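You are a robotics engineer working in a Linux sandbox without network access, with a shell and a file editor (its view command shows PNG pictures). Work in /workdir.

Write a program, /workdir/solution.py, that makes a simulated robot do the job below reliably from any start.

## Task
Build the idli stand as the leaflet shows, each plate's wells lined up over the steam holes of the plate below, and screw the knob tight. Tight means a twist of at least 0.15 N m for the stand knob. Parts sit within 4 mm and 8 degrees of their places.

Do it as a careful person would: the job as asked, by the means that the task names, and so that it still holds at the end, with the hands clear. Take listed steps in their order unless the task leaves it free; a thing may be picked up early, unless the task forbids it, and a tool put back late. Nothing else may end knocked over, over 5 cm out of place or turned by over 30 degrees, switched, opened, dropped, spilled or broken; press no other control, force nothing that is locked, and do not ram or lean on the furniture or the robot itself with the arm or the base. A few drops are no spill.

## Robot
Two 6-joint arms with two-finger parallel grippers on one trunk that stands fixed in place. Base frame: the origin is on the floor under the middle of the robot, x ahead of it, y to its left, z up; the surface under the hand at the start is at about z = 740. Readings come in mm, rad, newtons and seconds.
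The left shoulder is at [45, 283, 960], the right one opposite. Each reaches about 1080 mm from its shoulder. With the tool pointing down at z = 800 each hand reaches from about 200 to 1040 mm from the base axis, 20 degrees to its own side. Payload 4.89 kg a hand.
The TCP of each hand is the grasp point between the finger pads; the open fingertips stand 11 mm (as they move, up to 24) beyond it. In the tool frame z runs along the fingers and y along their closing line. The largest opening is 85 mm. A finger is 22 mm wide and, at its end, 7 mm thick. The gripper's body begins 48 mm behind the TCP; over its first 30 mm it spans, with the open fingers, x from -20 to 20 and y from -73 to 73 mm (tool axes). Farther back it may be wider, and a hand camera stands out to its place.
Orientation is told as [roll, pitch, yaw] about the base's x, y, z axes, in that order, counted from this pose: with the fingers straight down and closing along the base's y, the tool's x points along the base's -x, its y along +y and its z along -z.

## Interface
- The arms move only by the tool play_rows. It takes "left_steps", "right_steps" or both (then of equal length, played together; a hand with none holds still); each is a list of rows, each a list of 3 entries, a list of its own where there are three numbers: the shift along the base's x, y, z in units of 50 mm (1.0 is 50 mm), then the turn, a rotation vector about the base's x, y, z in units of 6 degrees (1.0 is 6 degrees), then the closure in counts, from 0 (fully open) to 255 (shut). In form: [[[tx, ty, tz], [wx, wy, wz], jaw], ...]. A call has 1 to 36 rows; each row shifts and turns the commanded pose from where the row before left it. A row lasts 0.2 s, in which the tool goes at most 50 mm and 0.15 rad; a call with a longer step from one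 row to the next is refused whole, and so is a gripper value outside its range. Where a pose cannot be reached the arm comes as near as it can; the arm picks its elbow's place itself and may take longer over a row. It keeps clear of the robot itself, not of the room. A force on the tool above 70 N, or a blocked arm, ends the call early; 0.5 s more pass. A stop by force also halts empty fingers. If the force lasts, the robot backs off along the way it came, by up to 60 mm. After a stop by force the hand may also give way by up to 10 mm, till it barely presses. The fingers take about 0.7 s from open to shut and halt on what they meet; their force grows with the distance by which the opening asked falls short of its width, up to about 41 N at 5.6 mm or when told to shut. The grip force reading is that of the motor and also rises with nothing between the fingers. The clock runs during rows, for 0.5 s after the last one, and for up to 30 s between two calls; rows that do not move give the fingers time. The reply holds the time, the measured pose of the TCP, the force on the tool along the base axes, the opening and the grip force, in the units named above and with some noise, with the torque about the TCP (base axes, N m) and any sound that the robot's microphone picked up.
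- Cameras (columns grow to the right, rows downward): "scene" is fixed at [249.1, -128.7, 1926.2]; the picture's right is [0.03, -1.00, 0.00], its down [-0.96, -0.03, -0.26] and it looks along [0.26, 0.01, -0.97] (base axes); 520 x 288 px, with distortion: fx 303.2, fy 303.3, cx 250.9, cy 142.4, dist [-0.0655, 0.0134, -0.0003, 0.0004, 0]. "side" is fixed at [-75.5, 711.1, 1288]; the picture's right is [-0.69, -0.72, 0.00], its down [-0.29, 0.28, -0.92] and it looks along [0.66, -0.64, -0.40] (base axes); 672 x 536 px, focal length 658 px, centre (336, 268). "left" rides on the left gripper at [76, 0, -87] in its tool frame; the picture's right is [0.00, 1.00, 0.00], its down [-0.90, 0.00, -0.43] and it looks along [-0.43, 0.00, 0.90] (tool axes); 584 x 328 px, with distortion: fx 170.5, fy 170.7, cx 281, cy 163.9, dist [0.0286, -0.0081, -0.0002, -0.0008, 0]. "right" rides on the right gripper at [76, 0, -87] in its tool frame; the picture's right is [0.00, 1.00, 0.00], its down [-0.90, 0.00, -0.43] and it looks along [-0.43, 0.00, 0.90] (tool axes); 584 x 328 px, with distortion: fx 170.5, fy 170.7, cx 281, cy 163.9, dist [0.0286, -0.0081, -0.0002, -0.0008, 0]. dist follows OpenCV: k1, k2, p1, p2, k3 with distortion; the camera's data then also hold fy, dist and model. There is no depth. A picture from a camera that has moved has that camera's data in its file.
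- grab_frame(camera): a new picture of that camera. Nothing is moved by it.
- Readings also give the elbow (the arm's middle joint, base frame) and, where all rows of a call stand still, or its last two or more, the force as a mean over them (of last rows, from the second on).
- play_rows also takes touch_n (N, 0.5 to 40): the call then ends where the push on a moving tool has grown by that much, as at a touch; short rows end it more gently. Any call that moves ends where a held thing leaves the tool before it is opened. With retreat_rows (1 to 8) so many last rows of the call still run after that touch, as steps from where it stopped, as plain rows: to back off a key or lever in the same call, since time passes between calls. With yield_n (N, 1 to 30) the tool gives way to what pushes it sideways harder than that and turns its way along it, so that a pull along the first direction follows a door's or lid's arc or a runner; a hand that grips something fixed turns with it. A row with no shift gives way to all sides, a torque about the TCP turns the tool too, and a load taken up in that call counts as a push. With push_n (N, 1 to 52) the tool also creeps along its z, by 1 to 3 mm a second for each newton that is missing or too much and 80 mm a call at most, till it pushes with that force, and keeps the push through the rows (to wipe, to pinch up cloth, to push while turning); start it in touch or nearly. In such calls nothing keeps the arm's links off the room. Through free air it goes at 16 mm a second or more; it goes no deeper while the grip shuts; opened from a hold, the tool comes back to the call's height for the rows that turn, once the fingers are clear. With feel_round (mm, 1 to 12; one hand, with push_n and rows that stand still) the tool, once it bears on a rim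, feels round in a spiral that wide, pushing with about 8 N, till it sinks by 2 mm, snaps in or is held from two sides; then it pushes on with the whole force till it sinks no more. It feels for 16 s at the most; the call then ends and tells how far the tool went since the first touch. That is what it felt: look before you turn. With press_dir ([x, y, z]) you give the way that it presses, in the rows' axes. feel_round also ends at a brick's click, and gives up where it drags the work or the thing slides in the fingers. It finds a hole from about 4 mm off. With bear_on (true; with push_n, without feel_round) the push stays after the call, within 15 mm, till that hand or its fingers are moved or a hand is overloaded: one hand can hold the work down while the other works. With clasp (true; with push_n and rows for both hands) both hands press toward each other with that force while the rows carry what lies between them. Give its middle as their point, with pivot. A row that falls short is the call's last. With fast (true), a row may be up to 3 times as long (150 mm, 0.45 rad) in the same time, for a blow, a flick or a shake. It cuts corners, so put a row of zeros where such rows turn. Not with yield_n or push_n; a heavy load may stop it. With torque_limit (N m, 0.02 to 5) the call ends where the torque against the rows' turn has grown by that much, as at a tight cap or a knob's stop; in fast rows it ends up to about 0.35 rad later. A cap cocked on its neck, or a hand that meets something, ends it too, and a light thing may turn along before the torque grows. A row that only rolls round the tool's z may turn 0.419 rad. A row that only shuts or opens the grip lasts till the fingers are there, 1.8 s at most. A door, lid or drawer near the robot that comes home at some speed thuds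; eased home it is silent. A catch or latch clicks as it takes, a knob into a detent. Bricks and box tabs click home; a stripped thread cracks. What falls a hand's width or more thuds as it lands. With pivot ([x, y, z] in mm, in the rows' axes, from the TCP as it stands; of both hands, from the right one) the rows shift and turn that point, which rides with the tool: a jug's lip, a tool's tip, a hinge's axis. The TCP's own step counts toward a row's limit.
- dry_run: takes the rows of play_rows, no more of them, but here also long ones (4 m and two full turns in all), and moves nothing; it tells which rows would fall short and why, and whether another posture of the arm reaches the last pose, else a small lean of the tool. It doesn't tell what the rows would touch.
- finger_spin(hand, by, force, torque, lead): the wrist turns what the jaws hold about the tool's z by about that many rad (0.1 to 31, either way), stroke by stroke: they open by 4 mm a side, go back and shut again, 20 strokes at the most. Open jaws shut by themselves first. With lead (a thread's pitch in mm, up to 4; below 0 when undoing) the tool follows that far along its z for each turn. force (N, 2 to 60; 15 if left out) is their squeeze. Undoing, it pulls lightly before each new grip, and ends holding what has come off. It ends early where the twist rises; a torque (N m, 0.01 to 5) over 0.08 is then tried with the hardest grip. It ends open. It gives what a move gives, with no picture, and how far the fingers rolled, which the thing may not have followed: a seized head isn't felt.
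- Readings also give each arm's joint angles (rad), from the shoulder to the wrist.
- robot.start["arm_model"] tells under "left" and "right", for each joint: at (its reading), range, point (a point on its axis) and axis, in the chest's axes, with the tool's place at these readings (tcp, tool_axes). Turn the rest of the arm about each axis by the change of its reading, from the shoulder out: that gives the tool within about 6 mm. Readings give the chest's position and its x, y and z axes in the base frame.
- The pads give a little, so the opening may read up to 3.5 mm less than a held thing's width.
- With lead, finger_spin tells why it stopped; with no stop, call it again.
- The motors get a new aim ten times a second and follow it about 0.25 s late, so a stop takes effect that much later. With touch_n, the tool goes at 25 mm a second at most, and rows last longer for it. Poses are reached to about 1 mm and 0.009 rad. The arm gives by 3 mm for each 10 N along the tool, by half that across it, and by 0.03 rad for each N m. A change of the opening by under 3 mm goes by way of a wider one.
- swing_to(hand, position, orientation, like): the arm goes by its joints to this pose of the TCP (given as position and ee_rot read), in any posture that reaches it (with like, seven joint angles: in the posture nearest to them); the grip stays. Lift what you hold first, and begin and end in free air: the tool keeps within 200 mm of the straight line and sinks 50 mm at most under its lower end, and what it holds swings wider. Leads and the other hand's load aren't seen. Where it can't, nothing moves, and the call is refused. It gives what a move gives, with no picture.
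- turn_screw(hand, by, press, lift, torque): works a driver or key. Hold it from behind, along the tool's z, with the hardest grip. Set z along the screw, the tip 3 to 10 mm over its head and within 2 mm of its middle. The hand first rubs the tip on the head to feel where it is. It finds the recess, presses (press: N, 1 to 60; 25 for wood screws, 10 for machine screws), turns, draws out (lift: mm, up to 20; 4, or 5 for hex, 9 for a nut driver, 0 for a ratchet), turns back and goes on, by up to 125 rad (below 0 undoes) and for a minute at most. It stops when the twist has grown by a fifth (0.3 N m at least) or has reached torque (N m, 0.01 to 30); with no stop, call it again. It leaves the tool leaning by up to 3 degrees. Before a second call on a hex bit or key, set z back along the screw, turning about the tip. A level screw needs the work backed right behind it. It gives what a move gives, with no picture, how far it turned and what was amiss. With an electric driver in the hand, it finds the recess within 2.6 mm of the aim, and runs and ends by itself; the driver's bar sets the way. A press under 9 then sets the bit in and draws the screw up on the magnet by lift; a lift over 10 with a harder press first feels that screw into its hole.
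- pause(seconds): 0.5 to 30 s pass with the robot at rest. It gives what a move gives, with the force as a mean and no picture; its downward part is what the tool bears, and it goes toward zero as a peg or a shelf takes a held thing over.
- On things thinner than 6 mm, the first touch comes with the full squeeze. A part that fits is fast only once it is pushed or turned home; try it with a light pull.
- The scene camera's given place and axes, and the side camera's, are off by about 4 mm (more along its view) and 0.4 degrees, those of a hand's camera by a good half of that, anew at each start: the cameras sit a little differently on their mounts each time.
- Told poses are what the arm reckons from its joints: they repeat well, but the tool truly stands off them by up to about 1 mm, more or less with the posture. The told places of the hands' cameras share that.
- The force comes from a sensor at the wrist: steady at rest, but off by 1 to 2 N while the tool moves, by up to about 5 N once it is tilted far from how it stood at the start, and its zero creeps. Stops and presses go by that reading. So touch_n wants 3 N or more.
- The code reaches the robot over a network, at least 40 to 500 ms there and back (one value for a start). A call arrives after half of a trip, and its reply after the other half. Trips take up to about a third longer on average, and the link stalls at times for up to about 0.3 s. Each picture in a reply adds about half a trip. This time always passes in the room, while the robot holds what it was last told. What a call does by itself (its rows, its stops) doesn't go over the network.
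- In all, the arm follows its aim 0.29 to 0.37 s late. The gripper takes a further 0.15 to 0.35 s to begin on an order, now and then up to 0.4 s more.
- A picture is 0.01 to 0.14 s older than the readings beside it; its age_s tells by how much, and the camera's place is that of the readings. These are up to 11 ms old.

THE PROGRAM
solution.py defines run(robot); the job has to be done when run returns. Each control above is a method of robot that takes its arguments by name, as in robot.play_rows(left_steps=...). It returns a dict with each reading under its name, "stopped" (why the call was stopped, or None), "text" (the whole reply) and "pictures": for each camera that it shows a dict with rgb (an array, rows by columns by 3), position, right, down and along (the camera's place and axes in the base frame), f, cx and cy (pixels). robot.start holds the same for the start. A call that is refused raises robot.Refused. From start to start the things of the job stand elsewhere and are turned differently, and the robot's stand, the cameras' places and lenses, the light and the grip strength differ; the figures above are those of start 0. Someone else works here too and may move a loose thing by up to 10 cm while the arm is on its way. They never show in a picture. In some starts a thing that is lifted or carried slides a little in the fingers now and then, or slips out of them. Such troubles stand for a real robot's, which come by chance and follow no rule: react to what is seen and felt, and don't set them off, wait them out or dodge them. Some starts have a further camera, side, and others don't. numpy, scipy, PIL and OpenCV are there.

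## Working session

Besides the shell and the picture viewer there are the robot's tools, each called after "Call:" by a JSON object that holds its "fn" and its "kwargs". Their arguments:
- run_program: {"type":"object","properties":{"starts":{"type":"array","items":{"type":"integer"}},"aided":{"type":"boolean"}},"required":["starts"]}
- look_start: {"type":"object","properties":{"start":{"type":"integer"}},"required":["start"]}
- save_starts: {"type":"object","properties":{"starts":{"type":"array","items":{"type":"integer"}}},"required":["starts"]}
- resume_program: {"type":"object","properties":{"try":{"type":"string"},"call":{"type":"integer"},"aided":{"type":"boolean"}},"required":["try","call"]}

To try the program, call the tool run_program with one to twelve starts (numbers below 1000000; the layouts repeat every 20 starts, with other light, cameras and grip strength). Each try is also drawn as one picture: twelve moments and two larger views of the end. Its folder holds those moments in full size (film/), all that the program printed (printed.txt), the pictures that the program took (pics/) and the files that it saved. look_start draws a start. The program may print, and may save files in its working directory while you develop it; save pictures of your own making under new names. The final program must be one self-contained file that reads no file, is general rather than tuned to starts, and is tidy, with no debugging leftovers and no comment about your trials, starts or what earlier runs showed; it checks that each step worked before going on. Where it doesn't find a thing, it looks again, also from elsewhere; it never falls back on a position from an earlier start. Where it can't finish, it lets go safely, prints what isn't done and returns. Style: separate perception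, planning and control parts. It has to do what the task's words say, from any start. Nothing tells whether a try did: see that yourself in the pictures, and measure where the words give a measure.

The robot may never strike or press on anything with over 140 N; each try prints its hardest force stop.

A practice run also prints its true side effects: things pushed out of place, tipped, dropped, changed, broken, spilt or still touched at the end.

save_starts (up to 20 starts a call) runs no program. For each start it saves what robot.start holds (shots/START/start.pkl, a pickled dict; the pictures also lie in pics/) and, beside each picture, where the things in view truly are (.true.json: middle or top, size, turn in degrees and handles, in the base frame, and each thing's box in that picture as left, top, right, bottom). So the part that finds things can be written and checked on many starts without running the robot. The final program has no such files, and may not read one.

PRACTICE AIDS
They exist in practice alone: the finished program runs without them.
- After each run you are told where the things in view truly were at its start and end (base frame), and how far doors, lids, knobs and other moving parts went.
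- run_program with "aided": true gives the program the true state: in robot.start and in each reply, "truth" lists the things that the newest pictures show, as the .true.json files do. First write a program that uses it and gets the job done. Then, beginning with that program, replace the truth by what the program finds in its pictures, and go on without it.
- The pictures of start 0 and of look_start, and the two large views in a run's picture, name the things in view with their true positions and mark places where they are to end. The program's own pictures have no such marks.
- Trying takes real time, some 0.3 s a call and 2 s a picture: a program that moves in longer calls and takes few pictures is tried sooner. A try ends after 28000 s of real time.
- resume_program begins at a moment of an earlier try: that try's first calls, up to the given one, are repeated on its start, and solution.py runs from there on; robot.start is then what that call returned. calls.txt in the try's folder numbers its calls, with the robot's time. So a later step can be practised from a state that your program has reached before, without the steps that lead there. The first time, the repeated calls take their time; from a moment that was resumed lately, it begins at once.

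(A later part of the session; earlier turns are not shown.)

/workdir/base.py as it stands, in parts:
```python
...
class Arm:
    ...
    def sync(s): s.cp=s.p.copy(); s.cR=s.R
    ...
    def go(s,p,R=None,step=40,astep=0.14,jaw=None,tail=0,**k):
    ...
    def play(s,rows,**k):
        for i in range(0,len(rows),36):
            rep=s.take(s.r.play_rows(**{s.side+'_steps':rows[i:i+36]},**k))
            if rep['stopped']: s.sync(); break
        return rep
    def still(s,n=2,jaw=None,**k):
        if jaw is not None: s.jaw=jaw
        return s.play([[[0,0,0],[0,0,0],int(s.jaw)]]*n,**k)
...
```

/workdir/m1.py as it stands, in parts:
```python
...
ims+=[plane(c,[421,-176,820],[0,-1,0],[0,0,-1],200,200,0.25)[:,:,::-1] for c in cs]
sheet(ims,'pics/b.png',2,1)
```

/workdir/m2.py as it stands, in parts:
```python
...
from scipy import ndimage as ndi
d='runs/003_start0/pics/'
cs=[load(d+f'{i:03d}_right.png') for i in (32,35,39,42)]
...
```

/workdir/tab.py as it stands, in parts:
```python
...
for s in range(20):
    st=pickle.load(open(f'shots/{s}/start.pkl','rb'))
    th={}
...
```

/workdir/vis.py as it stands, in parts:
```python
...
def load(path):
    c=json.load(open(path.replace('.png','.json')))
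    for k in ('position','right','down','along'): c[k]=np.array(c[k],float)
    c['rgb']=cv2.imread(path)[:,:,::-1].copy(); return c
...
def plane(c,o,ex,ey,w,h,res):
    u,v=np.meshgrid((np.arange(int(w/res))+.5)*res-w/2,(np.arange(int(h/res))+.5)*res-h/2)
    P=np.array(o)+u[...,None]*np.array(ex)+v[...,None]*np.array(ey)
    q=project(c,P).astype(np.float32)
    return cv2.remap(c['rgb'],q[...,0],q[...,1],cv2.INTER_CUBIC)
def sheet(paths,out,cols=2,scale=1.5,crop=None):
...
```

View /workdir/pics/a.png

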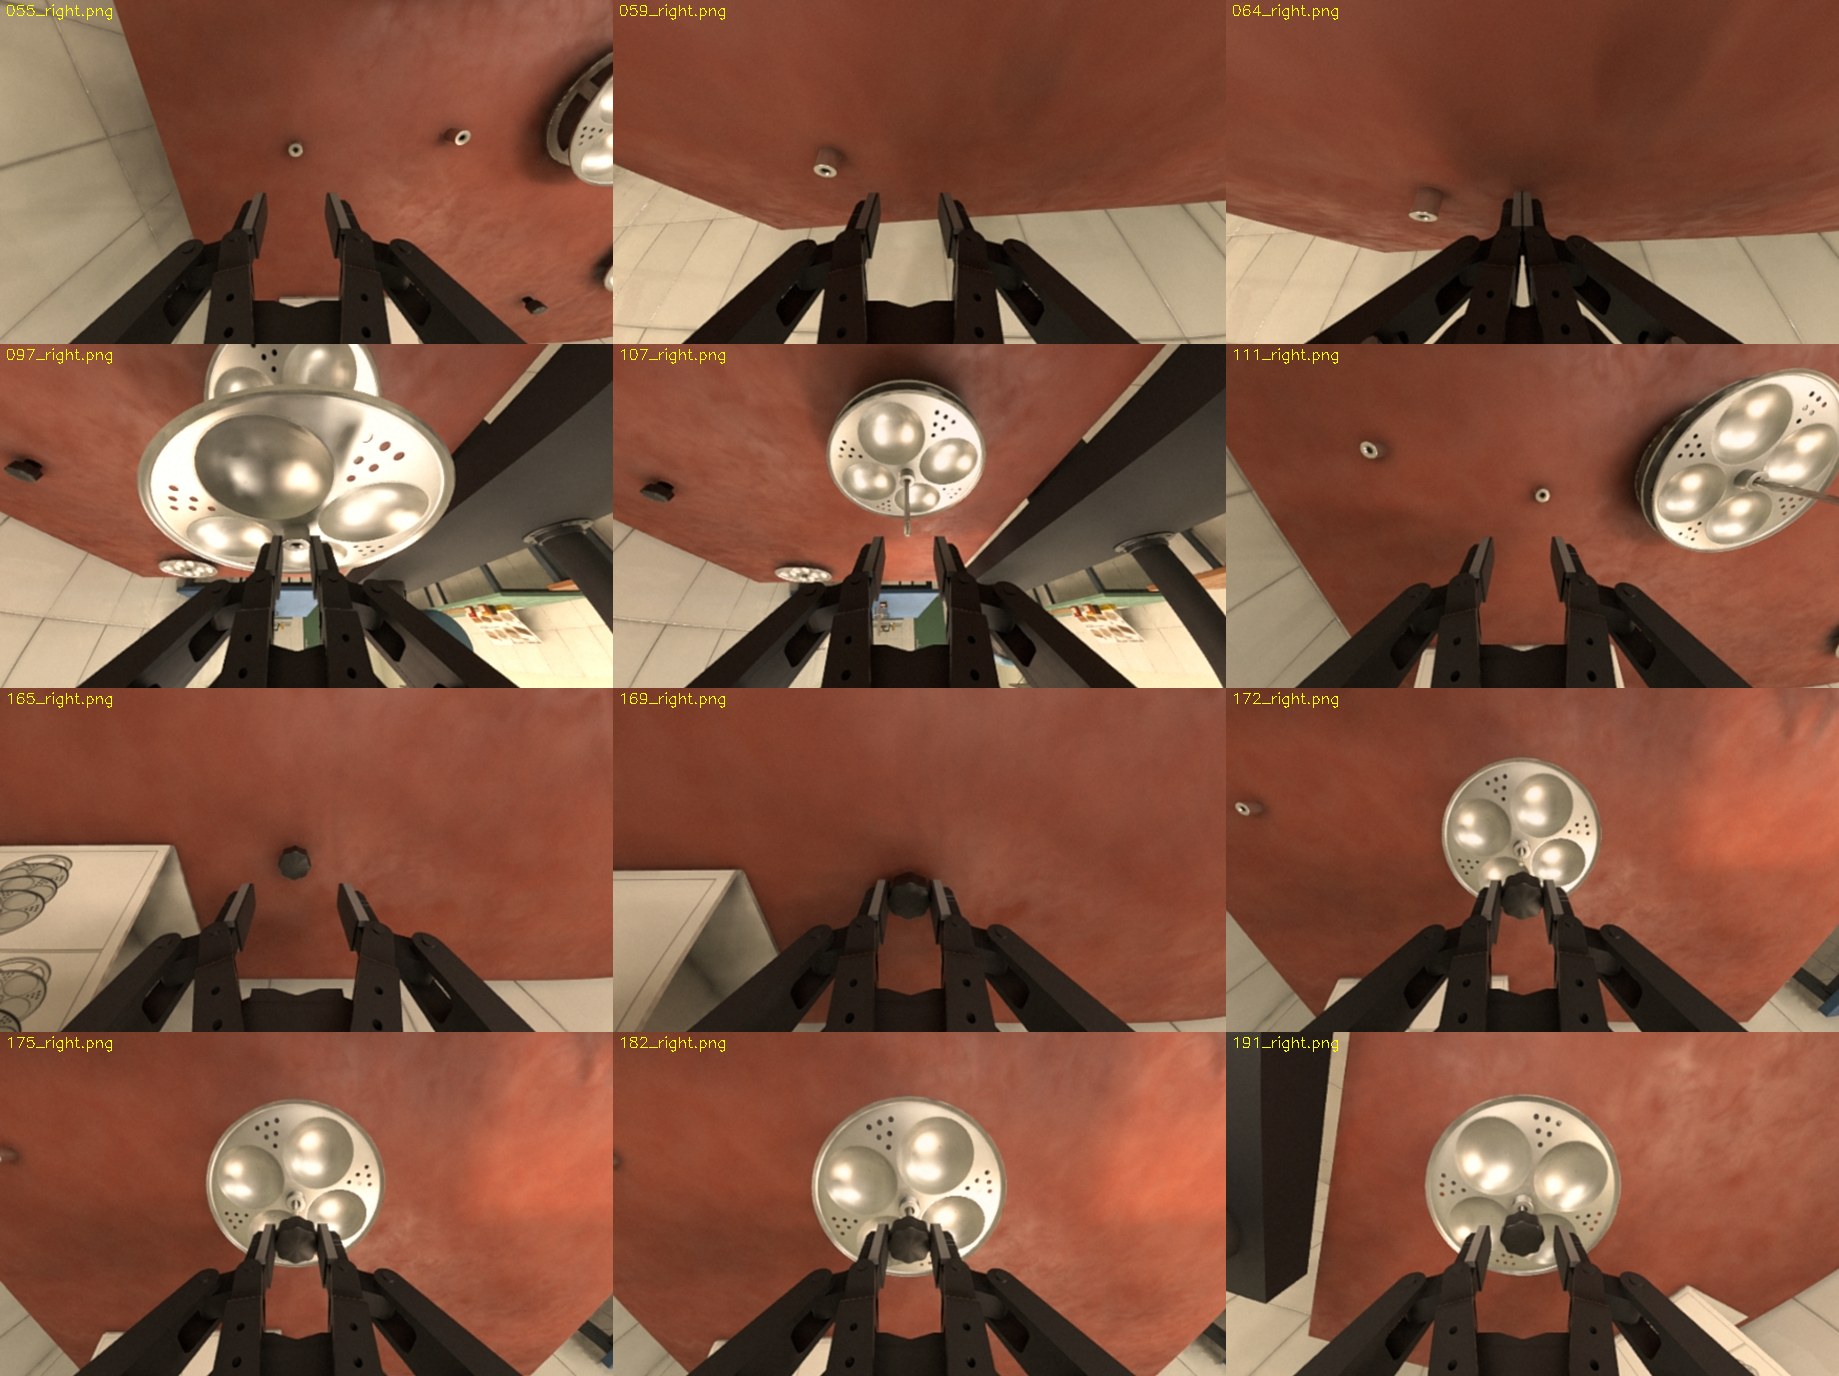

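```bash
cd /workdir; cat base.py > solution.py; cat >> solution.py <<'E'
def run(robot):
    np.set_printoptions(suppress=True,precision=1)
    a=Arm(robot,'right'); a.jaw=255
    def rep(tag):
        r=a.rep
        extra={k:v for k,v in r.items() if not k.startswith(('left_','right_','chest','left joints','right joints','stopped')) and k not in('text','truth','pictures','clock','stopped')}
        print(tag,r['clock'],a.p,r['right_joint angles'][-1],r['right_force'],r['right_moment'][2],r['right_opening'],str(r['stopped'])[:90],str(extra)[:200] if extra else '')
    def st():
        r=robot.grab_frame(camera='right')
        print('     ',[(t['name'][-4:],t['centre'],t['yaw']) for t in r['truth'] if np.hypot(t['centre'][0]-421,t['centre'][1]+176)<30 and ('spacer' not in t['name'] and t['centre'][2]>800)])
    def turn(ang,step,**k):
        n=int(np.ceil(abs(ang)/step)); rows=[[[0,0,0],[0,0,-float(np.degrees(ang)/n/6)],a.jaw]]*n
        a.play(rows,**k); a.sync()
    a.go(a.cp-22*Z,step=1.5,touch_n=3); rep('touch')
    q=lambda:a.rep['right_joint angles'][-1]
    tot=0
    for k in range(8):
        a.still(1,jaw=125)
        turn(-(q()+2.8),0.41); rep('back')
        a.still(1,jaw=255); rep('shut')
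        if tot<27:
            q0=q(); turn(5.5,0.25,push_n=6,torque_limit=0.15); tot+=q()-q0; rep(f'turn {tot:.1f}')
            if k in(0,4): st()
        else:
            for j in range(3):
                q0=q(); turn(1.8,0.05,push_n=20,torque_limit=0.2); tot+=q()-q0; rep(f'slow {tot:.2f}')
                if a.rep['stopped']: break
            if a.rep['stopped']: break
    st()
    for j in range(6):
        q0=q(); turn(0.04,0.01,push_n=25); tot+=q()-q0; rep(f'fine {tot:.2f}')
        if abs(a.rep['right_moment'][2])>0.4: break
    st()
    a.still(1,jaw=100); a.go(a.cp+40*Z); st()
E
```

```text
(no output)
```

Call:
{"fn": "resume_program", "kwargs": {"try": "runs/009_start0", "call": 143, "aided": true}}

```text
start 0: the program ran to its end; ended at 446 s after 41 calls; force stops 0; side effects: none; picture: runs/011_start0/film.png
truly, at the start (base frame, mm): idli stand foot middle [421.0, -176.0, 811.0], turned -25.0 degrees; spacer middle [466.0, -582.0, 750.0], turned 72.0 degrees; four-well plate middle [688.0, 98.0, 754.0], turned -128.0 degrees; spacer middle [627.0, -498.0, 750.0], turned 119.0 degrees; four-well plate middle [653.0, -282.0, 754.0], turned -76.0 degrees; spacer middle [452.0, -372.0, 750.0], turned -176.0 degrees; four-well plate middle [769.0, 370.0, 754.0], turned 170.0 degrees; stand knob middle [819.0, -76.0, 753.0], turned -137.0 degrees; leaflet middle [905.0, -409.0, 873.0], turned -89.0 degrees
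truly, at the end (base frame, mm): idli stand foot middle [423.0, -167.0, 811.0], turned -24.0 degrees; spacer middle [394.0, -577.0, 750.0], turned 72.0 degrees; four-well plate middle [423.0, -167.0, 794.0], turned -68.0 degrees; four-well plate middle [423.0, -167.0, 774.0], turned -24.0 degrees; four-well plate middle [423.0, -167.0, 834.0], turned 155.0 degrees; stand knob middle [423.0, -167.0, 881.0], turned -138.0 degrees
e 
      [('foot', [423.0, -167.0, 811.0], -24.0), ('late', [423.0, -167.0, 834.0], 155.0), ('knob', [423.0, -167.0, 886.0], -92.0)]
back 327.5 [ 422.7 -167.7  908.3] -2.793 [0.2, 0.0, 0.0] 0.02 43.7 None 
shut 329.7 [ 422.7 -167.6  908.4] -2.791 [0.2, -0.1, 0.0] 0.01 30.9 None 
turn 11.0 335.0 [ 422.6 -167.6  907.4] 2.702 [-0.9, 0.0, 5.6] 0.03 30.9 None 
back 340.7 [ 422.9 -167.6  904.9] -2.803 [0.1, -0.2, 0.3] 0.01 43.7 None 
shut 342.3 [ 422.9 -167.5  905.1] -2.8 [0.0, 0.6, 0.7] 0.02 30.9 None 
turn 16.5 347.6 [ 422.8 -167.9  904.3] 2.7 [-1.4, 0.1, 5.6] 0.02 30.9 None 
back 353.5 [ 422.7 -167.7  902.3] -2.805 [-0.2, 0.6, 0.1] 0.01 43.7 None 
shut 355.2 [ 422.7 -167.7  902.3] -2.803 [-0.1, 0.3, 0.2] 0.01 30.9 None 
turn 22.0 360.6 [ 422.9 -167.8  901.7] 2.693 [-0.9, -0.4, 6.2] 0.04 30.9 None 
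back 366.3 [ 422.9 -167.7  899.7] -2.794 [0.0, -0.5, 0.4] 0.01 43.7 None 
shut 367.8 [ 422.9 -167.7  899.8] -2.796 [0.2, 0.3, 0.7] 0.01 30.9 None 
turn 27.5 373.2 [ 422.9 -167.6  899. ] 2.698 [-0.5, -0.4, 5.5] 0.04 30.9 None 
      [('foot', [422.0, -168.0, 811.0], -24.0), ('late', [423.0, -167.0, 834.0], 155.0), ('knob', [422.0, -168.0, 883.0], 88.0)]
back 379.6 [ 422.6 -167.8  896.5] -2.798 [0.7, 0.4, 0.7] 0.03 43.7 None 
shut 381.8 [ 422.7 -167.8  896.7] -2.796 [-0.2, 0.1, 1.0] 0.02 30.9 None 
slow 29.27 389.9 [ 423.1 -167.5  896.3] -0.998 [-5.7, -2.8, 20.6] 0.02 30.9 None 
slow 31.06 398.1 [ 423.2 -168.   896. ] 0.789 [-5.7, -3.1, 21.0] 0.03 30.9 None 
slow 32.86 406.2 [ 422.8 -168.1  895.6] 2.587 [-3.5, -2.1, 18.7] 0.03 30.9 None 
back 411.9 [ 423.1 -167.8  888.2] -2.793 [0.4, 0.0, 0.8] 0.01 43.7 None 
shut 414.1 [ 423.  -167.7  888.3] -2.789 [0.1, 1.1, 1.0] 0.0 30.4 None 
slow 34.65 422.2 [ 423.  -167.7  887.8] -0.998 [-3.9, -1.6, 19.4] 0.03 30.4 None 
slow 36.44 430.3 [ 423.1 -167.8  887.3] 0.794 [-4.5, -2.3, 21.5] 0.04 30.4 None 
slow 37.92 438.9 [ 423.4 -167.3  885.1] 2.274 [0.6, -0.2, 0.9] -0.04 28.3 stopped in row 31 (right hand): the torque grew by the amount asked; the commanded pose is 
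      [('foot', [423.0, -167.0, 811.0], -24.0), ('late', [423.0, -167.0, 834.0], 155.0), ('knob', [423.0, -167.0, 881.0], -137.0)]
fine 37.94 441.1 [ 423.5 -167.3  884.9] 2.295 [-5.5, -3.5, 23.9] 0.51 28.3 None 
      [('foot', [423.0, -167.0, 811.0], -24.0), ('late', [423.0, -167.0, 834.0], 155.0), ('knob', [423.0, -167.0, 881.0], -138.0)]
      [('foot', [423.0, -167.0, 811.0], -24.0), ('late', [423.0, -167.0, 834.0], 155.0), ('knob', [423.0, -167.0, 881.0], -138.0)]
```

```bash
cd /workdir; d=$(ls -d runs/* | tail -1); echo $d; head -12 $d/printed.txt | cut -c1-250
```

```text
runs/011_start0
touch 309.7 [ 422.5 -167.7  910.5] 0.288 [0.3, 0.0, 0.7] 0.01 30.9 stopped in row 12 (right hand): the force on the tool changed by as much as was asked; the 
back 314.2 [ 422.8 -167.7  910.7] -2.794 [-0.1, -0.1, 0.2] 0.02 43.3 None 
shut 316.0 [ 422.8 -167.6  910.9] -2.794 [-0.3, 0.9, 0.9] 0.02 30.9 None 
turn 5.5 321.3 [ 422.9 -167.9  910. ] 2.697 [-1.0, -0.2, 5.5] 0.04 30.9 None 
      [('foot', [423.0, -167.0, 811.0], -24.0), ('late', [423.0, -167.0, 834.0], 155.0), ('knob', [423.0, -167.0, 886.0], -92.0)]
back 327.5 [ 422.7 -167.7  908.3] -2.793 [0.2, 0.0, 0.0] 0.02 43.7 None 
shut 329.7 [ 422.7 -167.6  908.4] -2.791 [0.2, -0.1, 0.0] 0.01 30.9 None 
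turn 11.0 335.0 [ 422.6 -167.6  907.4] 2.702 [-0.9, 0.0, 5.6] 0.03 30.9 None 
back 340.7 [ 422.9 -167.6  904.9] -2.803 [0.1, -0.2, 0.3] 0.01 43.7 None 
shut 342.3 [ 422.9 -167.5  905.1] -2.8 [0.0, 0.6, 0.7] 0.02 30.9 None 
turn 16.5 347.6 [ 422.8 -167.9  904.3] 2.7 [-1.4, 0.1, 5.6] 0.02 30.9 None 
back 353.5 [ 422.7 -167.7  902.3] -2.805 [-0.2, 0.6, 0.1] 0.01 43.7 None 
```

```bash
cd /workdir; cat > m3.py <<'E'
from vis import *
import pickle
ims=[]
for s in (0,1,2,5,6,11,17,19):
    st=pickle.load(open(f'shots/{s}/start.pkl','rb'))
    im=plane(st['pictures']['scene'],[650,0,740],[0,-1,0],[-1,0,0],2000,1400,4)[:,:,::-1].copy()
    for x in range(0,1400,200): cv2.line(im,(0,int((1350-x)/4)),(500,int((1350-x)/4)),(0,255,255),1) if x in(200,1000) else None
    for y in (-600,0,600): cv2.line(im,(int((1000-y)/4),0),(int((1000-y)/4),350),(0,255,255),1)
    cv2.putText(im,str(s),(5,20),0,.7,(255,255,0),2); ims.append(im)
sheet(ims,'pics/a.png',4,0.95)
# plane sweep for the walls of start 0
d='runs/003_start0/pics/'
A=load(d+'005_right.png'); B=load(d+'008_right.png'); C=load(d+'019_right.png')
def hp(i):
    g=i.astype(np.float32).mean(2); return cv2.GaussianBlur(g,(0,0),1)-cv2.GaussianBlur(g,(0,0),5)
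res=[]
for y in range(-1100,-660,20):
    v=[hp(plane(c,[1050,y,700],[1,0,0],[0,0,-1],160,200,2)) for c in (A,B)]
    res.append((y,round(float(np.corrcoef(v[0].ravel(),v[1].ravel())[0,1]),2)))
print('right',res)
A=load(d+'005_right.png'); B=load(d+'015_right.png'); res=[]
for x in range(980,1300,10):
    v=[hp(plane(c,[x,-20,790],[0,1,0],[0,0,-1],200,90,2)) for c in (A,B)]
    res.append((x,round(float(np.corrcoef(v[0].ravel(),v[1].ravel())[0,1]),2)))
print('back',res)
c=load(d+'042_right.png'); k=load(d+'005_right.png')
ims=[]
for c in (c,k):
    t=np.array([819,-76,753.])-c['position']; t[2]=0; t/=np.linalg.norm(t)
    ims.append(plane(c,[819,-76,753],np.cross(t,[0,0,1]),[0,0,-1],60,60,0.15)[:,:,::-1])
ims.append(plane(load(d+'064_right.png'),[819,-76,767],[0,-1,0],[-1,0,0],60,60,0.15)[:,:,::-1])
ims=[np.clip((i/255.)**0.55*255,0,255).astype(np.uint8) for i in ims]
ims.append(cv2.resize(cv2.imread('shots/1/pics/000_side.png')[20:260,120:360],(400,400),interpolation=cv2.INTER_CUBIC))
sheet(ims,'pics/b.png',4,1)
E
python3 m3.py
```

```text
right [(-1100, -0.13), (-1080, -0.08), (-1060, -0.11), (-1040, -0.06), (-1020, 0.08), (-1000, 0.17), (-980, 0.34), (-960, 0.45), (-940, 0.49), (-920, 0.31), (-900, 0.24), (-880, 0.14), (-860, 0.07), (-840, -0.08), (-820, -0.15), (-800, -0.07), (-780, 0.1), (-760, 0.1), (-740, 0.01), (-720, -0.01), (-700, -0.15), (-680, 0.08)]
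back [(980, -0.07), (990, 0.01), (1000, 0.21), (1010, 0.35), (1020, 0.2), (1030, 0.22), (1040, 0.16), (1050, 0.04), (1060, -0.08), (1070, -0.12), (1080, -0.16), (1090, -0.16), (1100, -0.15), (1110, -0.13), (1120, -0.11), (1130, -0.05), (1140, 0.02), (1150, 0.06), (1160, 0.05), (1170, -0.0), (1180, -0.06), (1190, -0.1), (1200, -0.11), (1210, -0.12), (1220, -0.13), (1230, -0.1), (1240, -0.1), (1250, -0.09), (1260, -0.06), (1270, -0.04), (1280, -0.04), (1290, -0.04)]
```

View /workdir/pics/a.png

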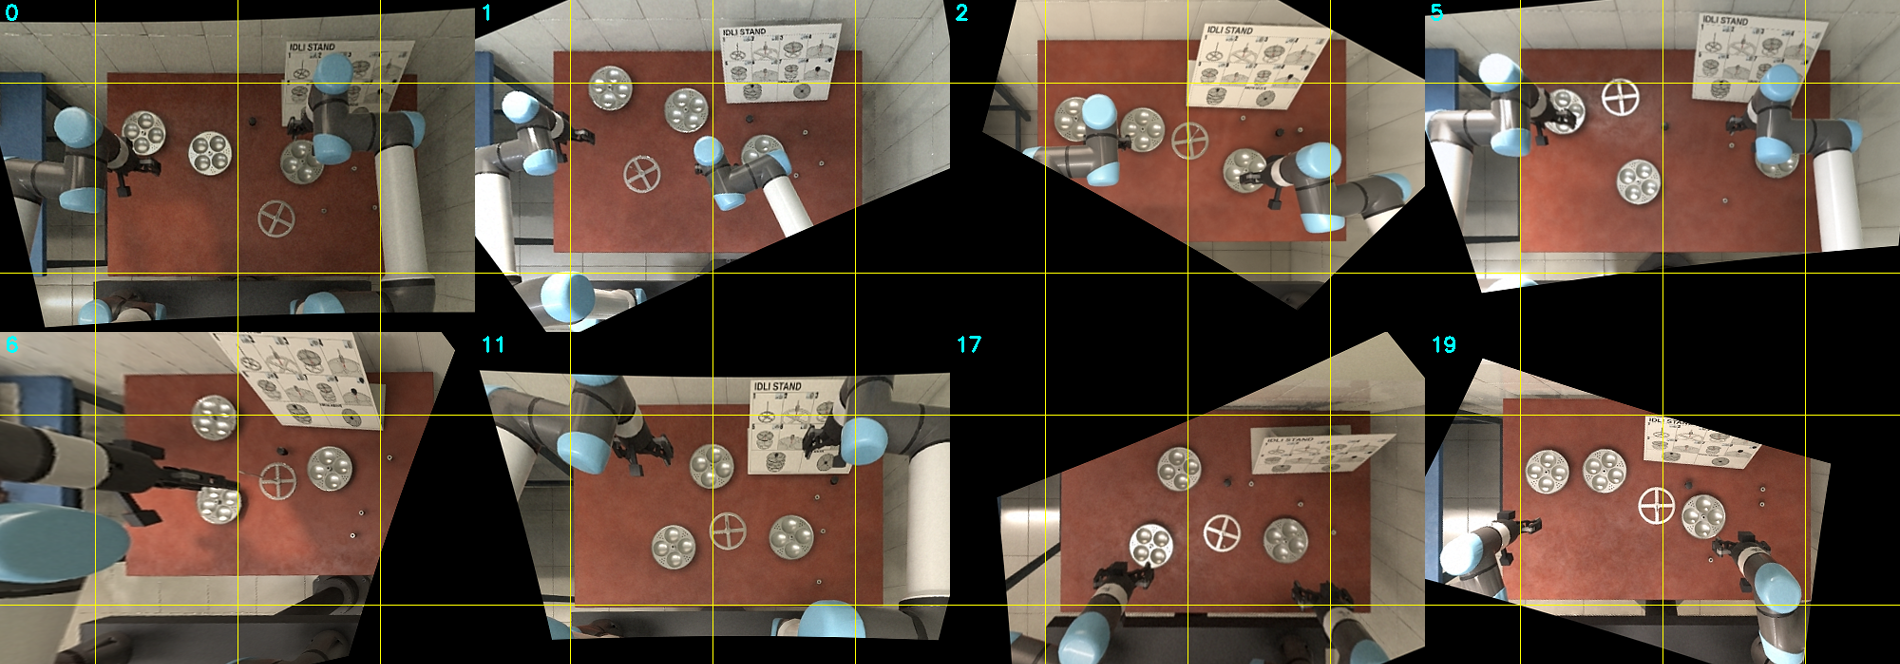

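View /workdir/pics/b.png

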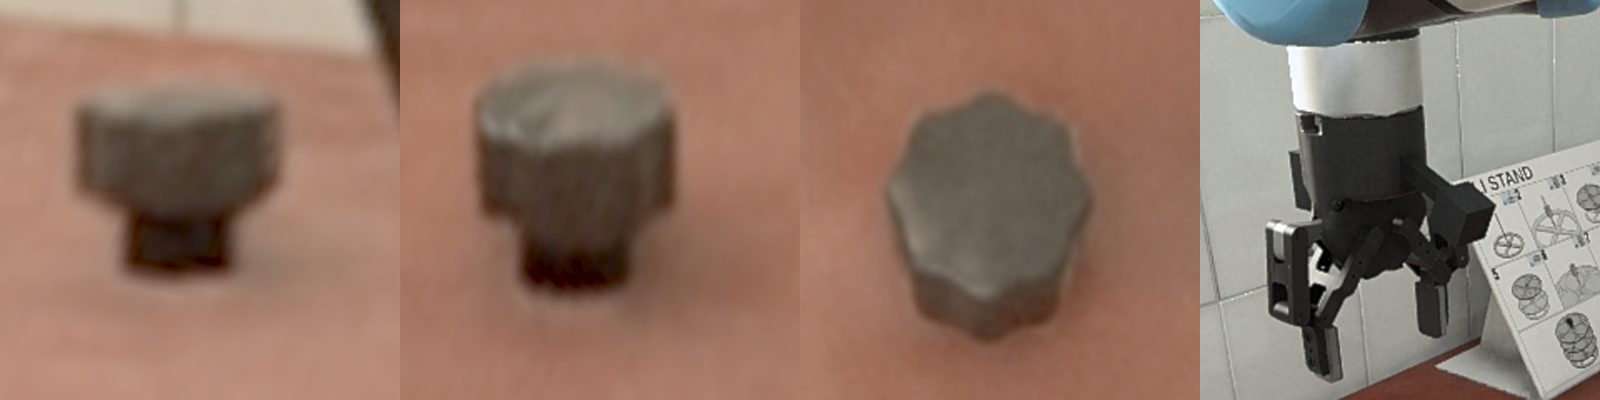

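```bash
cd /workdir; ls; cat vis.py base.py kin.py m2.py tab.py
```

```text
base.py
kin.py
m1.py
m2.py
m3.py
pics
runs
shots
solution.py
start0
tab.py
vis.py
x.npy
import numpy as np, cv2, json, glob
def load(path):
    c=json.load(open(path.replace('.png','.json')))
    for k in ('position','right','down','along'): c[k]=np.array(c[k],float)
    c['rgb']=cv2.imread(path)[:,:,::-1].copy(); return c
def project(c,P):
    d=np.asarray(P,float)-c['position']
    z=d@c['along']; x=d@c['right']/z; y=d@c['down']/z
    k=c.get('dist',None)
    if k is not None:
        r2=x*x+y*y; g=1+k[0]*r2+k[1]*r2*r2+k[4]*r2**3
        x,y=x*g+2*k[2]*x*y+k[3]*(r2+2*x*x), y*g+k[2]*(r2+2*y*y)+2*k[3]*x*y
    return np.stack([c['f']*x+c['cx'],c.get('fy',c['f'])*y+c['cy']],-1)
def plane(c,o,ex,ey,w,h,res):
    u,v=np.meshgrid((np.arange(int(w/res))+.5)*res-w/2,(np.arange(int(h/res))+.5)*res-h/2)
    P=np.array(o)+u[...,None]*np.array(ex)+v[...,None]*np.array(ey)
    q=project(c,P).astype(np.float32)
    return cv2.remap(c['rgb'],q[...,0],q[...,1],cv2.INTER_CUBIC)
def sheet(paths,out,cols=2,scale=1.5,crop=None):
    ims=[]
    for p in paths:
        im=cv2.imread(p) if isinstance(p,str) else p
        if crop: im=im[crop[1]:crop[3],crop[0]:crop[2]]
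        im=cv2.resize(im,None,fx=scale,fy=scale,interpolation=cv2.INTER_CUBIC)
        if isinstance(p,str): cv2.putText(im,p.split('/')[-1],(5,15),0,0.5,(0,255,255),1)
        ims.append(im)
    H=max(i.shape[0] for i in ims); W=max(i.shape[1] for i in ims)
    ims=[cv2.copyMakeBorder(i,0,H-i.shape[0],0,W-i.shape[1],0) for i in ims]
    while len(ims)%cols: ims.append(np.zeros_like(ims[0]))
    cv2.imwrite(out,np.vstack([np.hstack(ims[i:i+cols]) for i in range(0,len(ims),cols)]))
import numpy as np, cv2, pickle, json
from scipy.spatial.transform import Rotation as Rot
R0=np.diag([-1.,1.,-1.])
class Arm:
    def __init__(s,robot,side):
        s.r=robot; s.side=side; s.take(robot.start); s.sync()
        s.jaw=0 if robot.start[side+'_opening']>80 else (255 if robot.start[side+'_grip_force']>5 else int(255-robot.start[side+'_opening']*3))
    def sync(s): s.cp=s.p.copy(); s.cR=s.R
    def take(s,rep):
        s.rep=rep
        s.p=np.array(rep[s.side+'_position'],float); s.R=Rot.from_euler('xyz',rep[s.side+'_ee_rot'])
        return rep
    def go(s,p,R=None,step=40,astep=0.14,jaw=None,tail=0,**k):
        if jaw is not None: s.jaw=jaw
        if R is None: R=s.cR
        p=np.array(p,float)
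        d=p-s.cp; w=(R*s.cR.inv()).as_rotvec()
        n=max(1,int(np.ceil(max(np.linalg.norm(d)/step,np.linalg.norm(w)/astep))))
        rows=[[list(map(float,d/n/50)),list(map(float,np.degrees(w)/n/6)),int(s.jaw)] for _ in range(n)]+[[[0,0,0],[0,0,0],int(s.jaw)]]*tail
        s.cp=p; s.cR=R
        return s.play(rows,**k)
    def play(s,rows,**k):
        for i in range(0,len(rows),36):
            rep=s.take(s.r.play_rows(**{s.side+'_steps':rows[i:i+36]},**k))
            if rep['stopped']: s.sync(); break
        return rep
    def still(s,n=2,jaw=None,**k):
        if jaw is not None: s.jaw=jaw
        return s.play([[[0,0,0],[0,0,0],int(s.jaw)]]*n,**k)
    def show(s,tag=''):
        r=s.rep; d=s.side
        extra={k:v for k,v in r.items() if not k.startswith(('left_','right_','chest','right joints','left joints')) and k not in('text','truth','pictures','clock','stopped')}
        print(tag,'t',r['clock'],'p',r[d+'_position'],'e',np.round(s.p-s.cp,1),r[d+'_ee_rot'],'F',r.get(d+'_mean force',r[d+'_force']),'M',r[d+'_moment'],'o',r[d+'_opening'],'gf',r[d+'_grip_force'],'|',r['stopped'],extra or '')
    def snap(s,tag='',cam=None):
        rep=s.r.grab_frame(camera=cam or s.side); s.show('PIC '+tag); return rep
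def E(r=0,p=0,y=0): return Rot.from_euler('xyz',[r,p,y],degrees=True)
def tcp_for_cam(c,R): return np.array(c)-R.apply(R0@np.array([76,0,-87.]))
def truth(rep,names=None):
    for t in rep['truth']:
        if names is None or any(n in t['name'] for n in names): print('    ',t['name'],t['centre'],t['yaw'],t['tilt'],t['foot_top_z'],{a:b for a,b in t.items() if a not in('name','centre','size','yaw','tilt','foot_top_z','box')} or '')
Z=np.array([0,0,1.])
def hd(y): return np.array([np.cos(np.radians(y)),np.sin(np.radians(y)),0])
import numpy as np
from scipy.spatial.transform import Rotation as Rot
R0=np.diag([-1.,1.,-1.])
def ik(side,p,R):
    """R: scipy rotation as told. returns q(6), points"""
    M=R.as_matrix()@R0; p=np.array(p,float)
    s=1 if side=='right' else -1
    F=np.array([1,s,1.])
    p=p*F; tz=M[:,2]*F; tx=M[:,0]*F
    base=np.array([60,-420,960.])
    w=p-242*tz-base
    rho=np.hypot(w[0],w[1])
    if rho<140: return None
    q0=np.arctan2(w[1],w[0])-np.arcsin(134/rho)
    r=np.array([np.cos(q0),np.sin(q0),0]); l=np.array([-r[1],r[0],0])
    q5=np.arccos(np.clip(tz@l,-1,1))
    a=np.cross(tz,l); a/=np.linalg.norm(a)   # wrist link direction
    w1=w-100*a
    u,h=w1@r,w1[2]; D=np.hypot(u,h)
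    c=(D*D-425**2-392**2)/(2*425*392)
    if abs(c)>1: return None
    q3=np.arccos(c); q1=np.arctan2(u,h)-np.arctan2(392*np.sin(q3),425+392*c)
    q4=q1+q3+np.pi/2-np.arctan2(a@r,a[2])
    b=np.cross(tz,a)
    q6=np.arctan2(tx@b,-tx@a)
    return np.array([q0,q1,q3,q4,q5,q6])
if __name__=='__main__':
    print(ik('right',[600.2,-408.5,1050.5],Rot.from_euler('xyz',[0.003,-0.648,0.0])),[-0.319,-0.117,2.213,2.721,1.377,-0.258])
    print(ik('right',[558.8,-47.5,1006.6],Rot.identity()),[0.424,0.318,1.55,1.869,1.571,0.424])
    print(ik('left',[654.0,414.3,1051.3],Rot.identity()),[-0.218,0.225,1.553,1.777,1.571,-0.218])
    print(ik('right',[449.6,-376.4,828.2],Rot.from_euler('xyz',[0.003,-0.52,0.0])))
from vis import *
from scipy.optimize import least_squares
from scipy.spatial.transform import Rotation as Rot
from scipy import ndimage as ndi
d='runs/003_start0/pics/'
cs=[load(d+f'{i:03d}_right.png') for i in (32,35,39,42)]
pat=[(58,0),(68,4.7),(68,-4.7),(78,0),(78,9.5),(78,-9.5)]
def model(pp):
    pts=[(pp[0],0),(pp[1],pp[2]),(pp[1],-pp[2]),(pp[3],0),(pp[4],pp[5]),(pp[4],-pp[5])]
    out=[]
    for k in range(4):
        a=np.radians(45+90*k)
        for u,v in pts: out.append([u*np.cos(a)-v*np.sin(a),u*np.sin(a)+v*np.cos(a),0])
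    return np.array(out)
def blobs(c):
    g=c['rgb'].astype(np.float32)[:,:,1]
    bg=cv2.morphologyEx(g,cv2.MORPH_CLOSE,cv2.getStructuringElement(cv2.MORPH_ELLIPSE,(13,13)))
    r=(bg-g)/(bg+10)
    lab,n=ndi.label(r>0.25); out=[]
    for i,sl in enumerate(ndi.find_objects(lab),1):
        m=lab==i
        if m.sum()>80 or m.sum()<3: continue
        m=ndi.binary_dilation(m); w=np.clip(r-0.1,0,None)*m
        y,x=ndi.center_of_mass(w); out.append((x,y))
    return np.array(out)
B=[blobs(c) for c in cs]
def cam2(c,e):
    M=np.array([c['right'],c['down'],c['along']]).T
    c2=dict(c); c2['position']=c['position']+M@e[:3]; M2=M@Rot.from_rotvec(e[3:6]).as_matrix()
    c2['right'],c2['down'],c2['along']=M2.T; return c2
x=np.array([654,-280,756.5,np.radians(-76),58,68,5.5,78,77,10.5,0,0,0,0,0,0.])
def proj(x,c):
    P=Rot.from_rotvec([0,0,x[3]]).apply(model(x[4:10]))+x[:3]
    return project(cam2(c,x[10:]),P)
for it,th in enumerate((4,3,2,1.5,1)):
    M=[]
    for c,b in zip(cs,B):
        q=proj(x,c); D=np.linalg.norm(q[:,None]-b[None],axis=2); j=D.argmin(1); ok=D.min(1)<th
        M.append((ok,b[j[ok]]))
    f=lambda x:np.concatenate([(proj(x,c)[ok]-b).ravel() for c,(ok,b) in zip(cs,M)]+[x[10:13]*0.05,x[13:]*30])
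    r=least_squares(f,x,loss='soft_l1',f_scale=.3); x=r.x
    print([m[0].sum() for m in M],np.round(x,3),np.sqrt(np.mean(r.fun**2)))
print(np.hypot(x[5],x[6]),np.degrees(np.arctan2(x[6],x[5])),np.hypot(x[8],x[9]),np.degrees(np.arctan2(x[9],x[8])),np.degrees(x[3]))
np.save('x.npy',x)
ims=[]
for c in cs:
    c2=cam2(c,x[10:]); im=cv2.resize(c['rgb'][:,:,::-1],None,fx=6,fy=6,interpolation=cv2.INTER_CUBIC)
    t=np.linspace(0,2*np.pi,60)
    for rr,z,col in((10,768,(0,255,0)),(10,x[2],(255,0,0)),(3.5,768,(0,255,0)),(92,x[2]+5,(0,255,255))):
        q=(project(c2,np.c_[x[0]+rr*np.cos(t),x[1]+rr*np.sin(t),z+0*t])+.5)*6-.5
        for p in q: cv2.circle(im,tuple(int(v) for v in p),1,col,-1)
    q=(project(c2,[x[0],x[1],768])*6).astype(int)
    ims.append(im[max(0,q[1]-420):q[1]+300,q[0]-450:q[0]+450])
sheet(ims,'pics/a.png',2,1)
import json,pickle,glob,numpy as np,cv2
ims=[]
for s in range(20):
    st=pickle.load(open(f'shots/{s}/start.pkl','rb'))
    th={}
    for f in glob.glob(f'shots/{s}/pics/*.true.json'):
        for t in json.load(open(f))['things']:
            th[(t['name'],tuple(t['centre']))]=t
    print('== start',s,list(st['pictures']),'L',st['left_position'],st['left_ee_rot'],'R',st['right_position'],st['right_ee_rot'],'chest',st['chest position'])
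    p=st['pictures']['scene']; print('   scene',p['position'],p['along'],p['f'],p['rgb'].shape, 'hand f',st['pictures']['left']['f'],st['pictures']['right']['f'],st['pictures']['left']['rgb'].shape)
    for k in sorted(th): 
        t=th[k]; print('   ',t['name'],t['centre'],t['size'],t['yaw'],t['tilt'],t['foot_top_z'],{a:b for a,b in t.items() if a not in('name','centre','size','yaw','tilt','foot_top_z','box')})
    ims.append(cv2.resize(p['rgb'][:,:,::-1],(520,288)))
for k in range(2):
    g=np.vstack([np.hstack(ims[k*10+i*3:k*10+i*3+3]) for i in range(3)]+[np.hstack([ims[k*10+9]]*3)])
    cv2.imwrite(f'pics/scenes{k}.png',g)
```

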